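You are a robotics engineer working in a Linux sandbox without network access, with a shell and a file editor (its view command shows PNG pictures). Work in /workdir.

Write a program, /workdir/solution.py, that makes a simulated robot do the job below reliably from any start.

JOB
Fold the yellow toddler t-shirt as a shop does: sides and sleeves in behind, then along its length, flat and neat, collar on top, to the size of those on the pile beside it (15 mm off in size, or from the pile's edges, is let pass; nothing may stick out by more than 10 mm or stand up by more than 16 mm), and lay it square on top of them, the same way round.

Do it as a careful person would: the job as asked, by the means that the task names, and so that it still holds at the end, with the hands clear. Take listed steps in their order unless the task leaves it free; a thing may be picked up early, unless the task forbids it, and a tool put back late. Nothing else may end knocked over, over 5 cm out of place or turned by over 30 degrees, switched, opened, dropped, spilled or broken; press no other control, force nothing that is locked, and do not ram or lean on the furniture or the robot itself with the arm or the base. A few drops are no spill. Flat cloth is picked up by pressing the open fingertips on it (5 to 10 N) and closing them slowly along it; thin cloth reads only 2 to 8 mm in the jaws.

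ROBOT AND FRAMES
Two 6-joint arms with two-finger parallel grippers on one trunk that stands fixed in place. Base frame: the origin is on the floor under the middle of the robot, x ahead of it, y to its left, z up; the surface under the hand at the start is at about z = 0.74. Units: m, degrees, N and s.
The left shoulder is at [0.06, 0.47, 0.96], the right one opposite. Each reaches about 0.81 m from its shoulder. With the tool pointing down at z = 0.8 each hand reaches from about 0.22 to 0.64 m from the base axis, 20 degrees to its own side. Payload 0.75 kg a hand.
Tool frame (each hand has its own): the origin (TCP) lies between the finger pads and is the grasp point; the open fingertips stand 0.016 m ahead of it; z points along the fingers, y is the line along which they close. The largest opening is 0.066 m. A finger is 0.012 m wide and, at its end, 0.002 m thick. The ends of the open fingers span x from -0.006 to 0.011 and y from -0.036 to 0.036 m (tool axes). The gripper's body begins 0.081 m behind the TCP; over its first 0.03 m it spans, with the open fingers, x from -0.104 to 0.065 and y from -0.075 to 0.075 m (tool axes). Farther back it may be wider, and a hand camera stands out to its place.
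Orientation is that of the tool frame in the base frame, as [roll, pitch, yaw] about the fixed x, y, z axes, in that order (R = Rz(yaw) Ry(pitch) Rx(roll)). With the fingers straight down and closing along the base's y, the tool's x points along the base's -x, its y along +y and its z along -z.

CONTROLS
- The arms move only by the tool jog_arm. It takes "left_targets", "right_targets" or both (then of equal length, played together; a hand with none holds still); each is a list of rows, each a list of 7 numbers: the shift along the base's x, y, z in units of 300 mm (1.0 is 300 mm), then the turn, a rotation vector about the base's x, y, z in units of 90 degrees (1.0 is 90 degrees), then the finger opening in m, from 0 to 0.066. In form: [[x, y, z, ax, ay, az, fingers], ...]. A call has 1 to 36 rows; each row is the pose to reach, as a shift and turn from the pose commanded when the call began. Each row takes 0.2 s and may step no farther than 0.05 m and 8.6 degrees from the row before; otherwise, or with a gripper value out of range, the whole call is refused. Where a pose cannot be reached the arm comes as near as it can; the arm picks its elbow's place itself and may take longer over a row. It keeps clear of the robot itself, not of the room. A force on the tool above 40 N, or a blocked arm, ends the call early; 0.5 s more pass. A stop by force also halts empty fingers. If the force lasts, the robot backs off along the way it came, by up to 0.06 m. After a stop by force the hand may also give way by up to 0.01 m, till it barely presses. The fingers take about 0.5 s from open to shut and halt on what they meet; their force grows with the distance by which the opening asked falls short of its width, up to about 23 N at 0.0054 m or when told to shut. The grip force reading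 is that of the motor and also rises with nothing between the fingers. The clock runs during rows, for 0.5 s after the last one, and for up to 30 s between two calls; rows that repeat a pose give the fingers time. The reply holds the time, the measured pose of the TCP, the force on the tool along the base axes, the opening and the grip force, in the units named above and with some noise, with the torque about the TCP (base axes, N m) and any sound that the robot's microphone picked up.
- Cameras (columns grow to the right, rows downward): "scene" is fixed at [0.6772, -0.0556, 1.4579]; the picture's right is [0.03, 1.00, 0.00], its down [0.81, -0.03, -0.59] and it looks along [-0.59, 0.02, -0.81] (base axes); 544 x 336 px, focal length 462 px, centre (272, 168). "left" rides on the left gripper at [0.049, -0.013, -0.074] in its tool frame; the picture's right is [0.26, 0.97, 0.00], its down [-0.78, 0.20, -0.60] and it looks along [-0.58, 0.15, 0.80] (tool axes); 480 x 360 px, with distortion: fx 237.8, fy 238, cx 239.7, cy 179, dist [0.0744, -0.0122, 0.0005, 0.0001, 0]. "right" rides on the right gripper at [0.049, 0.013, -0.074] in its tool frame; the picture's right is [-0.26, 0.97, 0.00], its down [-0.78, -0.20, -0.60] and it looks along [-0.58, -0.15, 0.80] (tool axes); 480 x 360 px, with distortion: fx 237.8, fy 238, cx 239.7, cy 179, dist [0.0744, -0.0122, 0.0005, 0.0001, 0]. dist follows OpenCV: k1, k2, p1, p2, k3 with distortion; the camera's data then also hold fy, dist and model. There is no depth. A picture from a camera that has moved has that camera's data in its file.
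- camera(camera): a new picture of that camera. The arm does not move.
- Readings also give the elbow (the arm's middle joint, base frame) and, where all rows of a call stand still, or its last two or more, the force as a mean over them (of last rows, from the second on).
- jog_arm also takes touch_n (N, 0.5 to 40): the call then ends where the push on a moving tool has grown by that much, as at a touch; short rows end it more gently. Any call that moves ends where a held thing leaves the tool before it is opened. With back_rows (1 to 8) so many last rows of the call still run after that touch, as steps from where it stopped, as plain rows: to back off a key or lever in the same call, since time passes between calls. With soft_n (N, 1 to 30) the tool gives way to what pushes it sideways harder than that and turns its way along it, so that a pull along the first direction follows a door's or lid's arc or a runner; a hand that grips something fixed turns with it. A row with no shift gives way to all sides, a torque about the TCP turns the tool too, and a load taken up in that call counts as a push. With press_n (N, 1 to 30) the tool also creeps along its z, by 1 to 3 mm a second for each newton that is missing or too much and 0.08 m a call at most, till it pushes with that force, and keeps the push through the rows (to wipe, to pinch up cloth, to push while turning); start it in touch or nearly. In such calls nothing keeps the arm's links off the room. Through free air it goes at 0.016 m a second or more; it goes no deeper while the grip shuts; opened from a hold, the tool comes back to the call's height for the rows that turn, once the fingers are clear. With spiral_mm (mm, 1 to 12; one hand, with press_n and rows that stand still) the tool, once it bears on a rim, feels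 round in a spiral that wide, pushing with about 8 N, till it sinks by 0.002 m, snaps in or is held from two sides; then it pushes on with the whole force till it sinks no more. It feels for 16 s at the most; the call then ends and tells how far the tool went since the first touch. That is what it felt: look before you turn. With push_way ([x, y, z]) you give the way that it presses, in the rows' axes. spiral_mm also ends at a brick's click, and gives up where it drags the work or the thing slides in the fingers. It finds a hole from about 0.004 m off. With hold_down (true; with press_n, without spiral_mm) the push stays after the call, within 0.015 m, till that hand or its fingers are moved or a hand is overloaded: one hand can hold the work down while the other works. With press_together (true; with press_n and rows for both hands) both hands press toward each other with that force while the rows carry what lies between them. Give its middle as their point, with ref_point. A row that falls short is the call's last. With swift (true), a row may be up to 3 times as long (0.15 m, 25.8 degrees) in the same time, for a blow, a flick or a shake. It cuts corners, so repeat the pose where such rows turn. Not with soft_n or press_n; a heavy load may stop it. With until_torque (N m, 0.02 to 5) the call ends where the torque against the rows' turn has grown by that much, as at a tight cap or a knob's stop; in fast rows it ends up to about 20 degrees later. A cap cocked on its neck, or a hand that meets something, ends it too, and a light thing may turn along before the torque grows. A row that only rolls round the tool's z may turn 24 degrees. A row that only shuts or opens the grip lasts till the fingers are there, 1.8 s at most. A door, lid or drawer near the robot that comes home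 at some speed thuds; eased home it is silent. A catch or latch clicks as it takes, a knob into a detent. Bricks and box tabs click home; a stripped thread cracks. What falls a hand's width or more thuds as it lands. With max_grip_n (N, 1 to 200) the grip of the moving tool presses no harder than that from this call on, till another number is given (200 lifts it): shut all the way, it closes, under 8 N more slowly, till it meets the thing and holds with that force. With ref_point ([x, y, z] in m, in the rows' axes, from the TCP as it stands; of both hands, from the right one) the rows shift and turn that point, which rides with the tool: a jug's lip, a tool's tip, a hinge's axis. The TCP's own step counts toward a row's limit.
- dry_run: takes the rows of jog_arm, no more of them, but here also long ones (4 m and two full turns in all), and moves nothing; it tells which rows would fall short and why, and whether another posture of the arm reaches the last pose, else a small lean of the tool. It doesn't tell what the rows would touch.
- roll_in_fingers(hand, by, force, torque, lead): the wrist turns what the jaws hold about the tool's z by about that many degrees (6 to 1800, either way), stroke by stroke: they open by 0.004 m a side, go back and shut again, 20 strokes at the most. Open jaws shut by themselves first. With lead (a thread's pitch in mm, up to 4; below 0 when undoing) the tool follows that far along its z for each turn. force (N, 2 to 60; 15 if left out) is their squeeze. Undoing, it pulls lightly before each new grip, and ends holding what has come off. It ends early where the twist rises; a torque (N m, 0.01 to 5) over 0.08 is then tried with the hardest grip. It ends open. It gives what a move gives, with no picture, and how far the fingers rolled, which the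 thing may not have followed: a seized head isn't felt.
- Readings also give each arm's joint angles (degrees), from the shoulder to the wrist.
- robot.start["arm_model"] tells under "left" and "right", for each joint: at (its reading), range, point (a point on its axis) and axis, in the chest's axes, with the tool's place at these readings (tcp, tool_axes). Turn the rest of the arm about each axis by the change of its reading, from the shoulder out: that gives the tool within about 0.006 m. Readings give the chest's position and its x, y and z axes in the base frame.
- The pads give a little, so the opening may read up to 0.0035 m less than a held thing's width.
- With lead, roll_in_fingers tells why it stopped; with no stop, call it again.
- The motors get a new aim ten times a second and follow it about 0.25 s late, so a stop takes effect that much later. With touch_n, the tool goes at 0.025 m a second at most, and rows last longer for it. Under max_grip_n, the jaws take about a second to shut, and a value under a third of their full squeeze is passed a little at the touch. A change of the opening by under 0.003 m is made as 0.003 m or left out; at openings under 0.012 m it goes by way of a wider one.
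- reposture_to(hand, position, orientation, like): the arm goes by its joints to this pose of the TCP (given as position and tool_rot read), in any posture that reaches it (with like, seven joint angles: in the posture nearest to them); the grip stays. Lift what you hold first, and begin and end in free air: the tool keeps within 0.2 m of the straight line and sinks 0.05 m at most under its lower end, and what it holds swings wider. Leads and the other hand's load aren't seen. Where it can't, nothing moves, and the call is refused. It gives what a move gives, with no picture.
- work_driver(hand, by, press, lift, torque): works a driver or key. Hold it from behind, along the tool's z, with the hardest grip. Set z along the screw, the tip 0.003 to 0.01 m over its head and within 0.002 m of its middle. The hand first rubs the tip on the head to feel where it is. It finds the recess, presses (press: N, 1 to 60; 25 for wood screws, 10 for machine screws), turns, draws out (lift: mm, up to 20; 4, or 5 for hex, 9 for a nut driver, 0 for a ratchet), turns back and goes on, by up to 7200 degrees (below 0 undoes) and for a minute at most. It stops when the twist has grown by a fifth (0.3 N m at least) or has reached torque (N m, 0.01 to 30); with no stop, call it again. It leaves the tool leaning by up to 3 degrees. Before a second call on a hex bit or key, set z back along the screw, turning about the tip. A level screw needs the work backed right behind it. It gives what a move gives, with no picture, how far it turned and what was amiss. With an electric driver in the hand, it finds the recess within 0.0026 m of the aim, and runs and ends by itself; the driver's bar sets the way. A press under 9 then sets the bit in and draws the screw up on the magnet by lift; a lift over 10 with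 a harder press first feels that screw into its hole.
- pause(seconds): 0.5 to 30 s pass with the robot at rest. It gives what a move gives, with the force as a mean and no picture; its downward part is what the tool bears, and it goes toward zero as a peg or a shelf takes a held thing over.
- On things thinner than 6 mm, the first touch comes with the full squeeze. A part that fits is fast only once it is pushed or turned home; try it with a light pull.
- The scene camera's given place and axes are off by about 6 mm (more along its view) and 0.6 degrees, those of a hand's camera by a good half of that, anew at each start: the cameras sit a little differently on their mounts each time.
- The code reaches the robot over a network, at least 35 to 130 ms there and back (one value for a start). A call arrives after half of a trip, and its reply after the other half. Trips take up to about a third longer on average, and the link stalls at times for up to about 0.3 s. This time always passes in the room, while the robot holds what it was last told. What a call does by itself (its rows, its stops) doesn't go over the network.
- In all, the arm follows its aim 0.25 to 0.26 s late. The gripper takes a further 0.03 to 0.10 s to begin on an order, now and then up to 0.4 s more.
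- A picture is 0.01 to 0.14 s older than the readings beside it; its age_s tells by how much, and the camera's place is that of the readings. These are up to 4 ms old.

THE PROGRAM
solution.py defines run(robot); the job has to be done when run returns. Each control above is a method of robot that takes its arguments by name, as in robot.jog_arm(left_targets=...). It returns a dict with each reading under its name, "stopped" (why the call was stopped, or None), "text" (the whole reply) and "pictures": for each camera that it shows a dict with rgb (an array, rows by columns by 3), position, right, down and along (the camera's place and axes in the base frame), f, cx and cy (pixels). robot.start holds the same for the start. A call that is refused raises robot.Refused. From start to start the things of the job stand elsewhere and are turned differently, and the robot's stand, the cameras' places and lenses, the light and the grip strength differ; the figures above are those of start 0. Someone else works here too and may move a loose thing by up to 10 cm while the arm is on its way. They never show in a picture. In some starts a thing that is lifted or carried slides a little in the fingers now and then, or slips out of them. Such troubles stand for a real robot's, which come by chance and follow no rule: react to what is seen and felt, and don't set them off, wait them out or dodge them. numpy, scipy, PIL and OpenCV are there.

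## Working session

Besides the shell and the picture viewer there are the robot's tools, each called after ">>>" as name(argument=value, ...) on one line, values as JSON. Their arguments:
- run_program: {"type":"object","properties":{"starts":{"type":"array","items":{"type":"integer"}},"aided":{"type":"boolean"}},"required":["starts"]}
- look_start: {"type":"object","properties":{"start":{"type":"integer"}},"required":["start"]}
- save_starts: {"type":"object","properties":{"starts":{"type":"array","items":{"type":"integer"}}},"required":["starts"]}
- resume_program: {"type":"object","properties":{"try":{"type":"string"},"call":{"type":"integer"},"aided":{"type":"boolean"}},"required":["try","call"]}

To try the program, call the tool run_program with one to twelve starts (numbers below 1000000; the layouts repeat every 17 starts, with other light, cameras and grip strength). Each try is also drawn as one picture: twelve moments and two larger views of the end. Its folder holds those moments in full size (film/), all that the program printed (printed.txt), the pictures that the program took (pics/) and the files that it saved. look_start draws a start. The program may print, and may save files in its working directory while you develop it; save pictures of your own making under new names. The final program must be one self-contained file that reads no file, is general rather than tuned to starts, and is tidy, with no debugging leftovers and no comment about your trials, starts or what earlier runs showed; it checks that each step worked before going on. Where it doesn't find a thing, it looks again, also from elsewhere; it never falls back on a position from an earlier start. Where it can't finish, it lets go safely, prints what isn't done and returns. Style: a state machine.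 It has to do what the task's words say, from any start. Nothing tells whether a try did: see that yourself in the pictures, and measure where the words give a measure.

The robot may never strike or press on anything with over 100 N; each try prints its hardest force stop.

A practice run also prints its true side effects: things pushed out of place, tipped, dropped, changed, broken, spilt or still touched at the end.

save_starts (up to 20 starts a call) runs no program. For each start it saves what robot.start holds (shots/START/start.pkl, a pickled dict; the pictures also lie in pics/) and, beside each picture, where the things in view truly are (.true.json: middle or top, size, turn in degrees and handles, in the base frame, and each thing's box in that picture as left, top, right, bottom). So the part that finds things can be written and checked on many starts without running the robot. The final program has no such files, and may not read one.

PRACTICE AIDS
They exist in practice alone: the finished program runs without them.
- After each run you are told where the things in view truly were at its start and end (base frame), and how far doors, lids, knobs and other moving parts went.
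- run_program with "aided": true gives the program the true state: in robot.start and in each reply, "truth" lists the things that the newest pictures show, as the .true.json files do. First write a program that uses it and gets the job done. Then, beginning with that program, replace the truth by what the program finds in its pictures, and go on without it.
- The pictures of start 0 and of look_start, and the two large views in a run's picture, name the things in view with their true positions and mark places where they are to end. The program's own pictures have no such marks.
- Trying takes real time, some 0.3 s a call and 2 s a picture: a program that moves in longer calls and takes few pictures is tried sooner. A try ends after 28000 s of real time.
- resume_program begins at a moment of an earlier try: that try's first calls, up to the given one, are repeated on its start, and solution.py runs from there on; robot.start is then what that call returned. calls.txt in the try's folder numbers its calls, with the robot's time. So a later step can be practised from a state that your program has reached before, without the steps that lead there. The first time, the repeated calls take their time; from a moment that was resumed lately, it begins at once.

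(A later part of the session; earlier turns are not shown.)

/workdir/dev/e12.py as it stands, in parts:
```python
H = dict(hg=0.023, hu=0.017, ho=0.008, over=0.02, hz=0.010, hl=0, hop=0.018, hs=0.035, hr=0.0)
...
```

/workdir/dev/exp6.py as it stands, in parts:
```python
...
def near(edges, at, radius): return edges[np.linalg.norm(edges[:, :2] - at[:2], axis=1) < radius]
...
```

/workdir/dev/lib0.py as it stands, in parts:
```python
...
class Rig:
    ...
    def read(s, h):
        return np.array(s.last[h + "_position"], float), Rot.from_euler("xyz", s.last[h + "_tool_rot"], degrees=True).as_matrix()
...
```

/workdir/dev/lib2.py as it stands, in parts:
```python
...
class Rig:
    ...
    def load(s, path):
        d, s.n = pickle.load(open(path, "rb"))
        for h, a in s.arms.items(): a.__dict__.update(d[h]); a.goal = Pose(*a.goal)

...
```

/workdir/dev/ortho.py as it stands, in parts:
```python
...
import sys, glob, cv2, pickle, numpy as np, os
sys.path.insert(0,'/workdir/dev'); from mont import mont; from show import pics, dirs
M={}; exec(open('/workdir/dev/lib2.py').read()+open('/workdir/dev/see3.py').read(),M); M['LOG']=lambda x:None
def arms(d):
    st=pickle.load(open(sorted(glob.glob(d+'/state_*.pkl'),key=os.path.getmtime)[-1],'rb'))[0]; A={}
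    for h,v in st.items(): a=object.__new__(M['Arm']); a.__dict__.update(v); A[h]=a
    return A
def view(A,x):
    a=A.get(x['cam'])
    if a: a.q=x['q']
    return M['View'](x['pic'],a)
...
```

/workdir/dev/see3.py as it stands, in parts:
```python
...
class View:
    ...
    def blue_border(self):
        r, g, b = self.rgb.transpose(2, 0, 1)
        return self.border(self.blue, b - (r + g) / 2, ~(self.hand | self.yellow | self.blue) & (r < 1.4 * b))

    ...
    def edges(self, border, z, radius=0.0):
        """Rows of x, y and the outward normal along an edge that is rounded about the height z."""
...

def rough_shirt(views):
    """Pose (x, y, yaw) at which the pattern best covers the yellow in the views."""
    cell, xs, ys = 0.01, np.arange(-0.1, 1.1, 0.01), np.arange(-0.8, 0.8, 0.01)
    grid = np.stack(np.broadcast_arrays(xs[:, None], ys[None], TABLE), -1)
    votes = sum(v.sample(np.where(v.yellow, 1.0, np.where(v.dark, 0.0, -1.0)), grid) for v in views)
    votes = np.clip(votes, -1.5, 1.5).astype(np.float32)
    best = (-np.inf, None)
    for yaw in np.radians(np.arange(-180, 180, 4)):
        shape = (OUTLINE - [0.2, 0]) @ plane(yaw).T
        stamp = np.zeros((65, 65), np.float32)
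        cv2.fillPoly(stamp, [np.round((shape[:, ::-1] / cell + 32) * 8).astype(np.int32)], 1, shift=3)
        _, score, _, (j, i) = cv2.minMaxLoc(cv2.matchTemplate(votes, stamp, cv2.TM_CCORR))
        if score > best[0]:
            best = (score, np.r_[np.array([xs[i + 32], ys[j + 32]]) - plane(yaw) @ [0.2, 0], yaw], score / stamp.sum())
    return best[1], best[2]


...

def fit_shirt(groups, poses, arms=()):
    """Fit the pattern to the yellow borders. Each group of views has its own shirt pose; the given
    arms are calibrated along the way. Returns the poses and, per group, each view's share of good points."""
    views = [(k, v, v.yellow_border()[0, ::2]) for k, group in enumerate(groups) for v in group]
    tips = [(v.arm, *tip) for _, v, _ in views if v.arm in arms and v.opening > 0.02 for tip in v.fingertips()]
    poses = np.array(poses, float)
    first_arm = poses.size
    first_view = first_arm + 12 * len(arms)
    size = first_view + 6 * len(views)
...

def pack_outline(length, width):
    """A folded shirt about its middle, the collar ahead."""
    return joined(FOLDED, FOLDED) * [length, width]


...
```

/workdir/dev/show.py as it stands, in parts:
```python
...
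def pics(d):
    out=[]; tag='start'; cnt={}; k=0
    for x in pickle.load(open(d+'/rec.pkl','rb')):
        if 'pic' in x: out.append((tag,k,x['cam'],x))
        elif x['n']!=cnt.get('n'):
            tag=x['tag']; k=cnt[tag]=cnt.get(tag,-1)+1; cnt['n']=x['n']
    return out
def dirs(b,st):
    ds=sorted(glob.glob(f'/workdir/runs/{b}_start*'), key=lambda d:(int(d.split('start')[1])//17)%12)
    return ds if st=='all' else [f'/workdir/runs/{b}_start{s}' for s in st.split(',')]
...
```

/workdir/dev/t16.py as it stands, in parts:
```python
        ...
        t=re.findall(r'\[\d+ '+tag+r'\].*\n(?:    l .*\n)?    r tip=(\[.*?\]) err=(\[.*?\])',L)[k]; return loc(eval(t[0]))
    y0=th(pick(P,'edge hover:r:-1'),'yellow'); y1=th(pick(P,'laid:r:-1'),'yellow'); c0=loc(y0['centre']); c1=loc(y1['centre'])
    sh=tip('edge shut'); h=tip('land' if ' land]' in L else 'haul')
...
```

View /tmp/a.png

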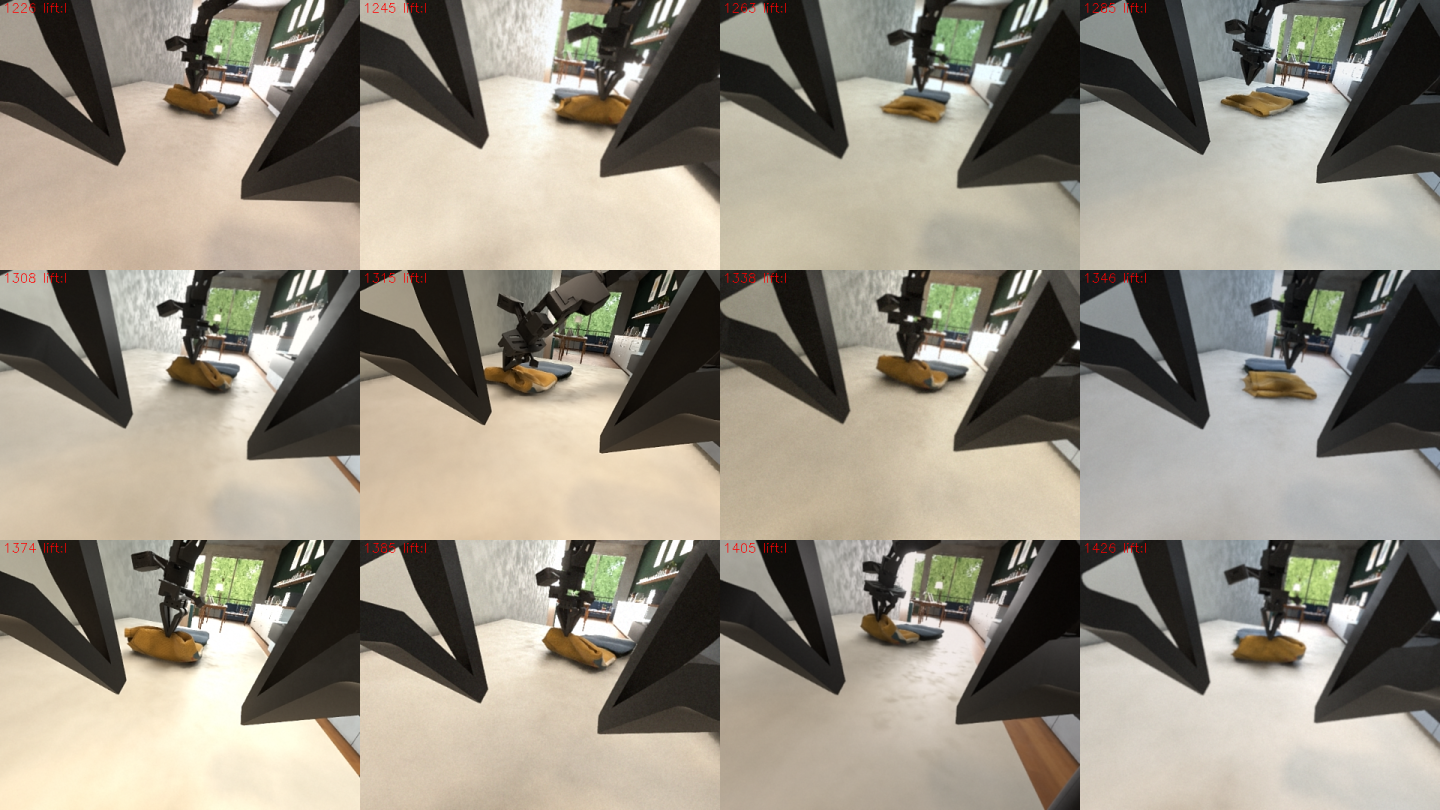

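```bash
cd /workdir/runs && for d in 016_start*; do echo $d; grep "RESULT patted\|RESULT nudged\|RESULT laid" $d/log.txt | sed 's/own.*blue/blue/' | cut -c1-200; done; echo; grep -h "NEAR" 01[3-6]_*/log.txt | awk '{n=$(NF-3); for(i=1;i<=NF;i++) if($i ~ /\//) {split($i,a,"/"); print $2,a[1],a[2]}}' | sort -k1,1 -k2,2n | awk '{c[$1]++; if(c[$1]<=4) print}'; grep -h "IK miss" 01[5-6]_*/log.txt | awk '{print $4}' | sort -n | awk '{a[NR]=$1} END{print NR,a[1],a[int(NR/2)],a[NR]}'; grep -H "out of reach\|stopp\|left the" 01[5-6]_*/log.txt | cut -c1-230 | head -20
```

```text
016_start1226
    RESULT laid top 47 c [-5, 2, 15] box [[-73, 92, 9], [-95, -74, 39], [66, -87, 27], [90, 93, 4]] neck [92, 7, 15] blue [0.399, -0.503, 0.77] -109.0
    RESULT patted top 34 c [-7, 3, 12] box [[-76, 94, 11], [-107, -74, 12], [57, -92, 21], [81, 100, 2]] neck [86, 4, 14] blue [0.399, -0.503, 0.77] -109.0
016_start1245
    RESULT laid top 46 c [-12, 5, 13] box [[66, 110, 9], [-98, 87, 3], [-87, -88, 32], [77, -86, 9]] neck [83, 14, 8] blue [0.375, -0.401, 0.77] -79.0
    RESULT patted top 29 c [-14, 7, 10] box [[78, 101, 2], [-101, 89, 3], [-97, -89, 15], [78, -85, 8]] neck [81, 16, 8] blue [0.375, -0.402, 0.77] -79.0
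    RESULT nudged top 30 c [-11, 1, 10] box [[86, 91, 4], [-95, 89, 6], [-100, -90, 14], [75, -98, 7]] neck [84, 4, 8] blue [0.375, -0.402, 0.77] -79.0
016_start1263
    RESULT laid top 0 c [-10, 181, -29] box [[-90, 269, -29], [-92, 91, -32], [83, 92, -31], [67, 284, -37]] neck [89, 188, -38] blue [0.434, -0.456, 0.77] -96.0
    RESULT patted top 0 c [-10, 181, -29] box [[-90, 269, -29], [-92, 91, -32], [83, 92, -31], [67, 284, -37]] neck [89, 188, -38] blue [0.434, -0.456, 0.77] -96.0
    RESULT nudged top 0 c [-10, 181, -29] box [[-90, 269, -29], [-92, 91, -32], [83, 92, -31], [67, 284, -37]] neck [89, 188, -38] blue [0.434, -0.456, 0.77] -96.0
016_start1285
    RESULT laid top -4 c [-14, 171, -29] box [[-94, 261, -28], [-95, 83, -20], [77, 84, -37], [69, 264, -33]] neck [87, 170, -38] blue [0.456, -0.434, 0.77] -112.0
    RESULT patted top -4 c [-14, 171, -29] box [[-94, 261, -28], [-95, 83, -20], [77, 84, -37], [69, 264, -33]] neck [87, 170, -38] blue [0.456, -0.434, 0.77] -112.0
    RESULT nudged top -4 c [-14, 171, -29] box [[-94, 261, -28], [-95, 83, -20], [77, 84, -37], [69, 264, -33]] neck [87, 170, -38] blue [0.456, -0.434, 0.77] -112.0
016_start1308
    RESULT laid top 35 c [-2, 7, 12] box [[-83, 100, 17], [-89, -83, 17], [83, -86, 7], [94, 101, 11]] neck [90, 2, 9] blue [0.413, -0.443, 0.77] -100.0
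    RESULT patted top 30 c [-3, 8, 10] box [[-84, 100, 19], [-93, -82, 7], [67, -101, 18], [94, 104, 4]] neck [88, 1, 8] blue [0.413, -0.443, 0.77] -100.0
    RESULT nudged top 30 c [-4, 6, 10] box [[-84, 100, 19], [-94, -83, 7], [82, -86, 6], [94, 103, 4]] neck [87, 0, 8] blue [0.414, -0.443, 0.77] -100.0
016_start1315
    RESULT laid top 42 c [-9, 45, 13] box [[-95, 114, 3], [-20, -80, 8], [60, -97, 10], [71, 126, -5]] neck [83, 22, 2] blue [0.516, -0.366, 0.77] -107.0
    RESULT patted top 33 c [-9, 51, 7] box [[-97, 117, -21], [-26, -77, 8], [55, -94, 14], [70, 155, -34]] neck [82, 25, 2] blue [0.516, -0.366, 0.77] -107.0
    RESULT nudged top 33 c [-9, 50, 7] box [[-97, 117, -19], [-27, -78, 6], [53, -99, 11], [70, 155, -33]] neck [82, 23, 2] blue [0.516, -0.366, 0.77] -107.0
016_start1338
    RESULT laid top 36 c [-13, 12, 13] box [[-86, 101, 22], [-92, -83, 20], [68, -80, 22], [83, 104, -1]] neck [74, 15, 4] blue [0.379, -0.396, 0.77] -117.0
    RESULT patted top 31 c [-15, 14, 11] box [[-89, 103, 16], [-99, -81, 9], [67, -76, 21], [83, 106, -3]] neck [72, 15, 3] blue [0.379, -0.396, 0.77] -117.0
    RESULT nudged top 31 c [-15, 12, 11] box [[-89, 103, 17], [-99, -81, 8], [66, -79, 22], [82, 105, -3]] neck [73, 14, 3] blue [0.379, -0.396, 0.77] -117.0
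016_start1346
    RESULT laid top -6 c [-6, 181, -29] box [[75, 281, -36], [-88, 268, -24], [-90, 93, -30], [87, 98, -37]] neck [94, 186, -38] blue [0.5, -0.384, 0.77] -70.0
    RESULT patted top -6 c [-6, 181, -29] box [[75, 281, -36], [-88, 268, -24], [-90, 93, -30], [87, 98, -37]] neck [94, 186, -38] blue [0.5, -0.384, 0.77] -70.0
    RESULT nudged top -6 c [-6, 181, -29] box [[75, 281, -36], [-88, 268, -24], [-90, 93, -30], [87, 98, -37]] neck [94, 186, -38] blue [0.5, -0.384, 0.77] -70.0
016_start1374
    RESULT laid top 54 c [-13, 6, 12] box [[85, 112, -13], [-91, 92, 11], [-77, -92, 33], [83, -90, 8]] neck [76, 11, 9] blue [0.518, -0.357, 0.77] -91.0
    RESULT patted top 34 c [-15, 5, 10] box [[85, 111, -15], [-97, 91, 12], [-91, -94, 15], [85, -86, 7]] neck [74, 12, 7] blue [0.518, -0.357, 0.77] -91.0
    RESULT nudged top 35 c [-15, 5, 10] box [[-97, 91, 13], [-92, -94, 13], [85, -86, 8], [85, 110, -15]] neck [73, 8, 7] blue [0.518, -0.358, 0.77] -91.0
016_start1385
    RESULT laid top 44 c [-1, 45, 13] box [[-86, 100, 17], [-4, -88, 21], [60, -100, 20], [77, 132, -27]] neck [82, 2, 2] blue [0.298, -0.39, 0.77] -118.0
    RESULT patted top 38 c [-3, 42, 9] box [[-84, 106, 23], [-9, -90, 14], [55, -106, 19], [70, 144, -29]] neck [80, -4, 2] blue [0.298, -0.39, 0.77] -118.0
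016_start1405
    RESULT laid top 51 c [-4, -5, 14] box [[-87, 74, 20], [-75, -92, 22], [88, -102, -1], [83, 91, 6]] neck [88, 0, 10] blue [0.48, -0.498, 0.77] -118.0
    RESULT patted top 35 c [-6, -6, 11] box [[-89, 73, 17], [-84, -92, 11], [91, -101, -5], [83, 91, 8]] neck [86, 2, 6] blue [0.48, -0.498, 0.77] -118.0
016_start1426
    RESULT laid top 55 c [-9, 0, 13] box [[66, 100, -4], [-95, 83, 3], [-78, -86, 40], [75, -99, 1]] neck [88, 10, 7] blue [0.518, -0.366, 0.77] -71.0
    RESULT patted top 31 c [-10, -2, 10] box [[85, 80, 8], [-97, 82, 3], [-94, -95, 18], [75, -99, 0]] neck [85, 11, 8] blue [0.518, -0.366, 0.77] -71.0
    RESULT nudged top 32 c [-11, -5, 10] box [[84, 80, -3], [-97, 82, 4], [-96, -96, 14], [75, -101, -4]] neck [84, 5, 9] blue [0.518, -0.366, 0.77] -71.0

edge 0 11
edge 0 6
edge 9 20
edge 11 11
flip 19 28
flip 28 28
flip 32 47
flip 40 49
hem 38 39
hem 62 63
hem 77 78
hem 79 79
length 77 77
length 78 78
length 87 87
length 89 111
sleeve 20 23
sleeve 30 32
sleeve 36 39
sleeve 38 42
10 0.0025 0.0189 0.1114
015_start1061/log.txt:[49 arc] t=57.4 stopped in row 9 (right hand): the held thing left the tool; the commanded pose is now the measured one
015_start1113/log.txt:[141 pat] t=165.0 right hand out of reach, approached as far as the arm can: row 4 (row 4: the arm would meet the robot's body; short by 0.013 m and 0.0 degrees)
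015_start1186/log.txt:[26 arc] t=25.5 stopped in row 4 (left hand): the held thing left the tool; the commanded pose is now the measured one
015_start1191/log.txt:[50 arc] t=56.8 stopped in row 4 (right hand): the held thing left the tool; the commanded pose is now the measured one
016_start1315/log.txt:[94 edge shut] t=142.9 right hand out of reach, approached as far as the arm can: row 3 (row 3: joint 2 at its end (1 is at the shoulder); short by 0.011 m and 1.0 degrees)
016_start1374/log.txt:[24 hem shut] t=23.7 stopped in row 10 (left hand): the force on the tool passed its limit at 42 N (the readings are from after the stop); the commanded pose is now the measured one
```

```bash
cd /workdir/dev && cat > /tmp/t19.py <<'E'
import sys; sys.path.insert(0,'/workdir/dev'); sys.argv=['x']
from ortho import *
import re
for d in dirs('016','all')+dirs('015','all'):
    P=pics(d); A=arms(d); out=[]
    V=[view(A,p[3]) for p in P if p[0]=='view']
    for G in [V[:8]]+[V[k:k+4] for k in range(8,len(V),4)]:
        r=M['rough_shirt'](G); po,sh=M['fit_shirt']([G],[r[0]]); sh=np.array(sh).sum(0); out.append((round(float(r[1]),2),round(float(sh[1]/sh[2]),2)))
    # pile height from relief, pile edges in the edge-hover picture
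    L=open(d+'/log.txt').read(); m=re.findall(r'PILE near.*\[([-\d.]+), ([-\d.]+), [\d.]+\] ([-\d.]+)',L)
    if m:
        m=m[0]; F=M['Frame']([float(m[0]),float(m[1])],float(m[2])); F.o[2]=0.76
        xs=[p[3] for p in P if p[0]=='slid'][1:4]; u,v,H=M['relief']([view(A,x) for x in xs],F); ins=(abs(u)<0.06)&(abs(v)<0.06)
        out.append(('h',round(1000*(0.02+np.nanmedian(H[ins]))),round(float(np.isnan(H[ins]).mean()),2)))
        x=[p[3] for p in P if p[0]=='edge hover' and p[2]=='right']
        if x:
            w=view(A,x[0]); E=w.edges(w.blue_border(),0.771,0.008); miss,same=M['match'](E,M['pack_outline'](0.191,0.172),np.array([*F.o[:2],np.radians(F.yaw)])) if len(E) else (np.zeros(0),0)
            out.append((len(E),int((abs(miss)<0.012).sum())))
    print(d[-14:],int(d.split('start')[1])%17,out)
E
python3 /tmp/t19.py 2>&1 | tail -30
```

```text
/016_start1226 2 [(1.23, 1.0), (1.05, 1.0), (1.08, 1.0), ('h', 39, 0.03), (0, 0)]
/016_start1245 4 [(1.31, 0.99), (1.15, 1.0), ('h', 41, 0.0), (14, 8)]
/016_start1263 5 [(1.28, 1.0), (1.07, 1.0), ('h', 39, 0.06), (0, 0)]
/016_start1285 10 [(1.32, 0.99), (1.15, 0.94), ('h', 36, 0.0), (32, 28)]
/016_start1308 16 [(1.32, 0.96), (1.12, 0.99), ('h', 38, 0.0), (22, 17)]
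/016_start1315 6 [(1.35, 0.99), (1.2, 0.99), ('h', 41, 0.0), (0, 0)]
/016_start1338 12 [(1.32, 0.99), (1.14, 1.0), ('h', 36, 0.0), (0, 0)]
/016_start1346 3 [(1.32, 1.0), (1.12, 1.0), ('h', 35, 0.0), (14, 0)]
/016_start1374 14 [(1.32, 0.96), (1.03, 0.46), ('h', 38, 0.0), (0, 0)]
/016_start1385 8 [(1.34, 1.0), (1.02, 0.96), (1.1, 0.99), ('h', 38, 0.06), (19, 19)]
/016_start1405 11 [(1.31, 0.96), (1.09, 0.55), ('h', 38, 0.0), (9, 9)]
/016_start1426 15 [(1.25, 1.0), (1.14, 0.95), ('h', 38, 0.05), (1, 0)]
/015_start1020 0 [(1.31, 1.0), (1.12, 1.0)]
/015_start1040 3 [(1.33, 1.0), (1.15, 1.0)]
/015_start1061 7 [(1.31, 1.0), (1.08, 0.99)]
/015_start1085 14 [(1.32, 0.99), (1.02, 0.45)]
/015_start1097 9 [(1.29, 1.0), (1.13, 1.0)]
/015_start1113 8 [(1.33, 1.0), (1.02, 0.88), (1.11, 1.0)]
/015_start1137 15 [(1.22, 1.0), (1.05, 0.97)]
/015_start1145 6 [(1.34, 0.99), (1.15, 0.98)]
/015_start1167 11 [(1.33, 0.97), (1.1, 0.73), (1.05, 0.61)]
/015_start1186 13 [(1.3, 1.0), (1.11, 1.0)]
/015_start1191 1 [(1.33, 0.98), (1.13, 1.0)]
/015_start1219 12 [(1.33, 1.0), (1.14, 1.0)]
```

```bash
cd /workdir/runs && grep -A14 "92 edge hover\|\[91 \|\[93 edge" 016_start1315/log.txt | cut -c1-220 | head -40; python3 - <<'E'
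import pickle
for d,n in (('016_start1315',94),('015_start1113',141)):
    R=[x for x in pickle.load(open(d+'/rec.pkl','rb')) if x['n']==n and 'read' in x]
    print(R[0]['read']['text'][:600])
E
grep -B3 -A3 "left the tool" 015_start1061/log.txt 015_start1186/log.txt 015_start1191/log.txt | cut -c1-200; head -1 015_start1061/log.txt 015_start1186/log.txt 015_start1191/log.txt
```

```text
[91 edge hover] t=138.8 
    r tip=[0.6069, -0.1044, 0.7934] err=[-4.6, -4.7, -12.6] rerr=[-1.1, 1.3, 0.2] F=[-4.4, -3.8, 1.6] o=0.054 g=0.0 q=[46, 66, 39, -45, 64, 74]
    l tip=[0.4027, 0.2087, 0.8518] err=[2.7, -1.3, 1.8] rerr=[-0.6, -0.9, -0.1] F=[-1.6, 0.5, -0.1] o=0.066 g=0.1 q=[25, 17, 113, 41, 43, -96]
    NEAR edge right [-25, 9] -0.1 39/86 span [11. 28.]
   IK miss right 0.0093 [ 46.  70.  36. -45.  61.  79.]
   IK miss right 0.0189 [ 46.  70.  36. -46.  60.  80.]
   IK miss right 0.0189 [ 46.  70.  36. -46.  60.  80.]
   IK miss right 0.0189 [ 46.  70.  36. -46.  60.  80.]
[93 edge press] t=141.1 
    r tip=[0.616, -0.0957, 0.7659] err=[4.1, 2.5, 15.9] rerr=[1.3, -1.3, -0.5] F=[-0.6, 0.0, 0.4] o=0.054 g=0.1 q=[46, 70, 37, -48, 60, 80]
   IK miss right 0.0289 [ 46.  70.  34. -45.  61.  78.]
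   IK miss right 0.0289 [ 46.  70.  34. -45.  61.  78.]
   IK miss right 0.0157 [ 45.  70.  37. -46.  61.  79.]
   IK miss right 0.0025 [ 45.  70.  39. -46.  60.  80.]
[94 edge shut] t=142.9 right hand out of reach, approached as far as the arm can: row 3 (row 3: joint 2 at its end (1 is at the shoulder); short by 0.011 m and 1.0 degrees)
    r tip=[0.6149, -0.0953, 0.7647] err=[10.4, 28.7, 16.6] rerr=[1.7, -1.4, -0.3] F=[1.7, 2.8, 1.3] o=0.0468 g=0.1 q=[46, 70, 36, -47, 60, 79]
   IK miss right 0.0049 [ 46.  70.  36. -46.  60.  80.]
    PINCH edge {'right': (0.0468, 0.1)}
== saved edge at call 94
[96 lift] t=144.9 
    r tip=[0.592, -0.1615, 0.7875] err=[-4.5, -8.5, -22.5] rerr=[-1.8, 1.7, -0.1] F=[4.8, 4.8, -2.0] o=0.0024 g=33.3 q=[42, 52, 69, -52, 49, 87]
    LIFTED 0.0024
   IK miss right 0.1114 [   1.   21.  133. -175.   20.  175.]
clock: 142.9
left_position: [0.4029, 0.2149, 0.8644]
left_tool_rot: [178.0, 30.1, 88.3]
left_ft_force: [-1.8, 0.0, 0.1]
left_torque: [0.02, 0.01, 0.04]
left_opening: 0.066
left_finger_force: 0.1
left_joint angles: [24.6, 16.7, 0.0, 113.4, 41.0, 43.1, -95.6]
left_elbow: [0.1899, 0.4101, 1.23]
right_position: [0.6053, -0.0951, 0.7746]
right_tool_rot: [-174.4, 44.5, 168.6]
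right_ft_force: [1.7, 2.8, 1.3]
right_torque: [-0.06, -0.02, -0.01]
right_opening: 0.0468
right_finger_force: 0.1
right_joint angles: [45.6, 70.5, 0.0, 36.4, -47.1, 60.5, 78.9]
right_elbow: [0.2722, -0.254, 1.004]
right hand ou
clock: 165.0
left_position: [0.4102, 0.2161, 0.8663]
left_tool_rot: [-179.2, 32.2, 94.3]
left_ft_force: [-1.0, 0.2, 0.4]
left_torque: [0.0, 0.02, -0.04]
left_opening: 0.066
left_finger_force: 0.0
left_joint angles: [23.2, 17.2, 0.0, 112.9, 43.9, 43.6, -93.7]
left_elbow: [0.1938, 0.413, 1.2291]
right_position: [0.2244, -0.4294, 0.8112]
right_tool_rot: [-170.8, 0.6, 60.3]
right_ft_force: [0.2, -0.4, 1.8]
right_torque: [-0.05, -0.03, -0.01]
right_opening: 0.066
right_finger_force: 0.1
right_joint angles: [7.9, -4.3, 0.0, 152.5, 8.1, 39.7, 121.0]
right_elbow: [0.097, -0.4649, 1.2641]
right hand ou
015_start1061/log.txt-[47 hem shut] t=54.5 
015_start1061/log.txt-    r tip=[0.3013, -0.1218, 0.745] err=[8.0, 1.1, 3.0] rerr=[0.5, -0.4, -0.6] F=[-1.9, -4.4, 11.2] o=0.0014 g=34.0 q=[54, 32, 107, 3, 38, 51]
015_start1061/log.txt-    PINCH hem {'right': 0.0014}
015_start1061/log.txt:[49 arc] t=57.4 stopped in row 9 (right hand): the held thing left the tool; the commanded pose is now the measured one
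015_start1061/log.txt-    r tip=[0.2963, -0.0636, 0.7716] err=[3.6, -14.3, 19.6] rerr=[10.4, 0.5, -0.5] F=[1.0, -1.6, -0.1] o=0.0 g=25.7 q=[64, 52, 63, -10, 86, 66]
015_start1061/log.txt-    TRUTH [[0.285, -0.107, 0.746], [0.283, 0.072, 0.754], [0.572, -0.032, 0.756], [0.573, -0.227, 0.742]] neck [0.658, 0.001, 0.742] top 0.768 c [0.479, -0.02, 0.744] box [[0.279
015_start1061/log.txt-    CORNER right held [13, 115, 6] tip [24, 72, 32] top 28 o 0.0
--
015_start1186/log.txt-[24 hem shut] t=23.8 
015_start1186/log.txt-    l tip=[0.3062, 0.1429, 0.7421] err=[4.3, -0.5, 0.1] rerr=[-0.1, -0.2, 0.5] F=[-2.3, 4.1, 10.3] o=0.0019 g=15.1 q=[53, 31, 110, 3, 33, 48]
015_start1186/log.txt-    PINCH hem {'left': 0.0019}
015_start1186/log.txt:[26 arc] t=25.5 stopped in row 4 (left hand): the held thing left the tool; the commanded pose is now the measured one
015_start1186/log.txt-    l tip=[0.3029, 0.1322, 0.7641] err=[0.2, 66.3, 12.1] rerr=[-29.4, 0.3, 0.0] F=[0.4, -0.4, -1.0] o=0.0 g=3.8 q=[57, 33, 100, -5, 49, 57]
015_start1186/log.txt-    TRUTH [[0.284, -0.139, 0.742], [0.296, 0.154, 0.742], [0.601, 0.23, 0.741], [0.587, -0.228, 0.742]] neck [0.674, -0.001, 0.742] top 0.755 c [0.494, 0.005, 0.742] box [[0.296,
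015_start1186/log.txt-    CORNER left held [12, 146, 2] tip [19, 124, 24] top 15 o 0.0
--
015_start1191/log.txt-[48 hem shut] t=55.5 
015_start1191/log.txt-    r tip=[0.2922, -0.1246, 0.7418] err=[3.4, 0.3, -0.2] rerr=[0.7, -0.5, -0.7] F=[-1.4, -4.4, 12.1] o=0.0016 g=19.0 q=[55, 31, 109, 3, 35, 53]
015_start1191/log.txt-    PINCH hem {'right': 0.0016}
015_start1191/log.txt:[50 arc] t=56.8 stopped in row 4 (right hand): the held thing left the tool; the commanded pose is now the measured one
015_start1191/log.txt-    r tip=[0.2884, -0.1126, 0.7663] err=[-2.5, -63.6, 12.3] rerr=[3.2, -0.1, -0.4] F=[-0.8, -0.2, -1.9] o=0.0 g=7.3 q=[57, 29, 105, 2, 41, 55]
015_start1191/log.txt-    TRUTH [[0.278, -0.137, 0.742], [0.289, 0.044, 0.75], [0.579, -0.035, 0.754], [0.578, -0.229, 0.742]] neck [0.662, -0.001, 0.742] top 0.766 c [0.482, -0.021, 0.744] box [[0.28
015_start1191/log.txt-    CORNER right held [9, 148, 2] tip [19, 123, 26] top 26 o 0.0
==> 015_start1061/log.txt <==
{'way': 'A', 'bl': 0, 'fl': 25, 'inner': 0.03, 'gap': 0.01, 'crease': 0, 'stroke': 0.026, 'pz': 0.008, 'nz': 0.012} hems [2, 3]

==> 015_start1186/log.txt <==
{'way': 'C', 'bl': -55, 'fl': 25, 'inner': 0.03, 'gap': 0.01, 'crease': 1, 'stroke': 0.0, 'pz': 0.004, 'nz': 0.008} hems [3, 0]

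==> 015_start1191/log.txt <==
{'way': 'C', 'bl': -45, 'fl': 0, 'inner': 0.03, 'gap': 0.025, 'crease': 0, 'stroke': 0.026, 'pz': 0.008, 'nz': 0.004} hems [4, 1]
```

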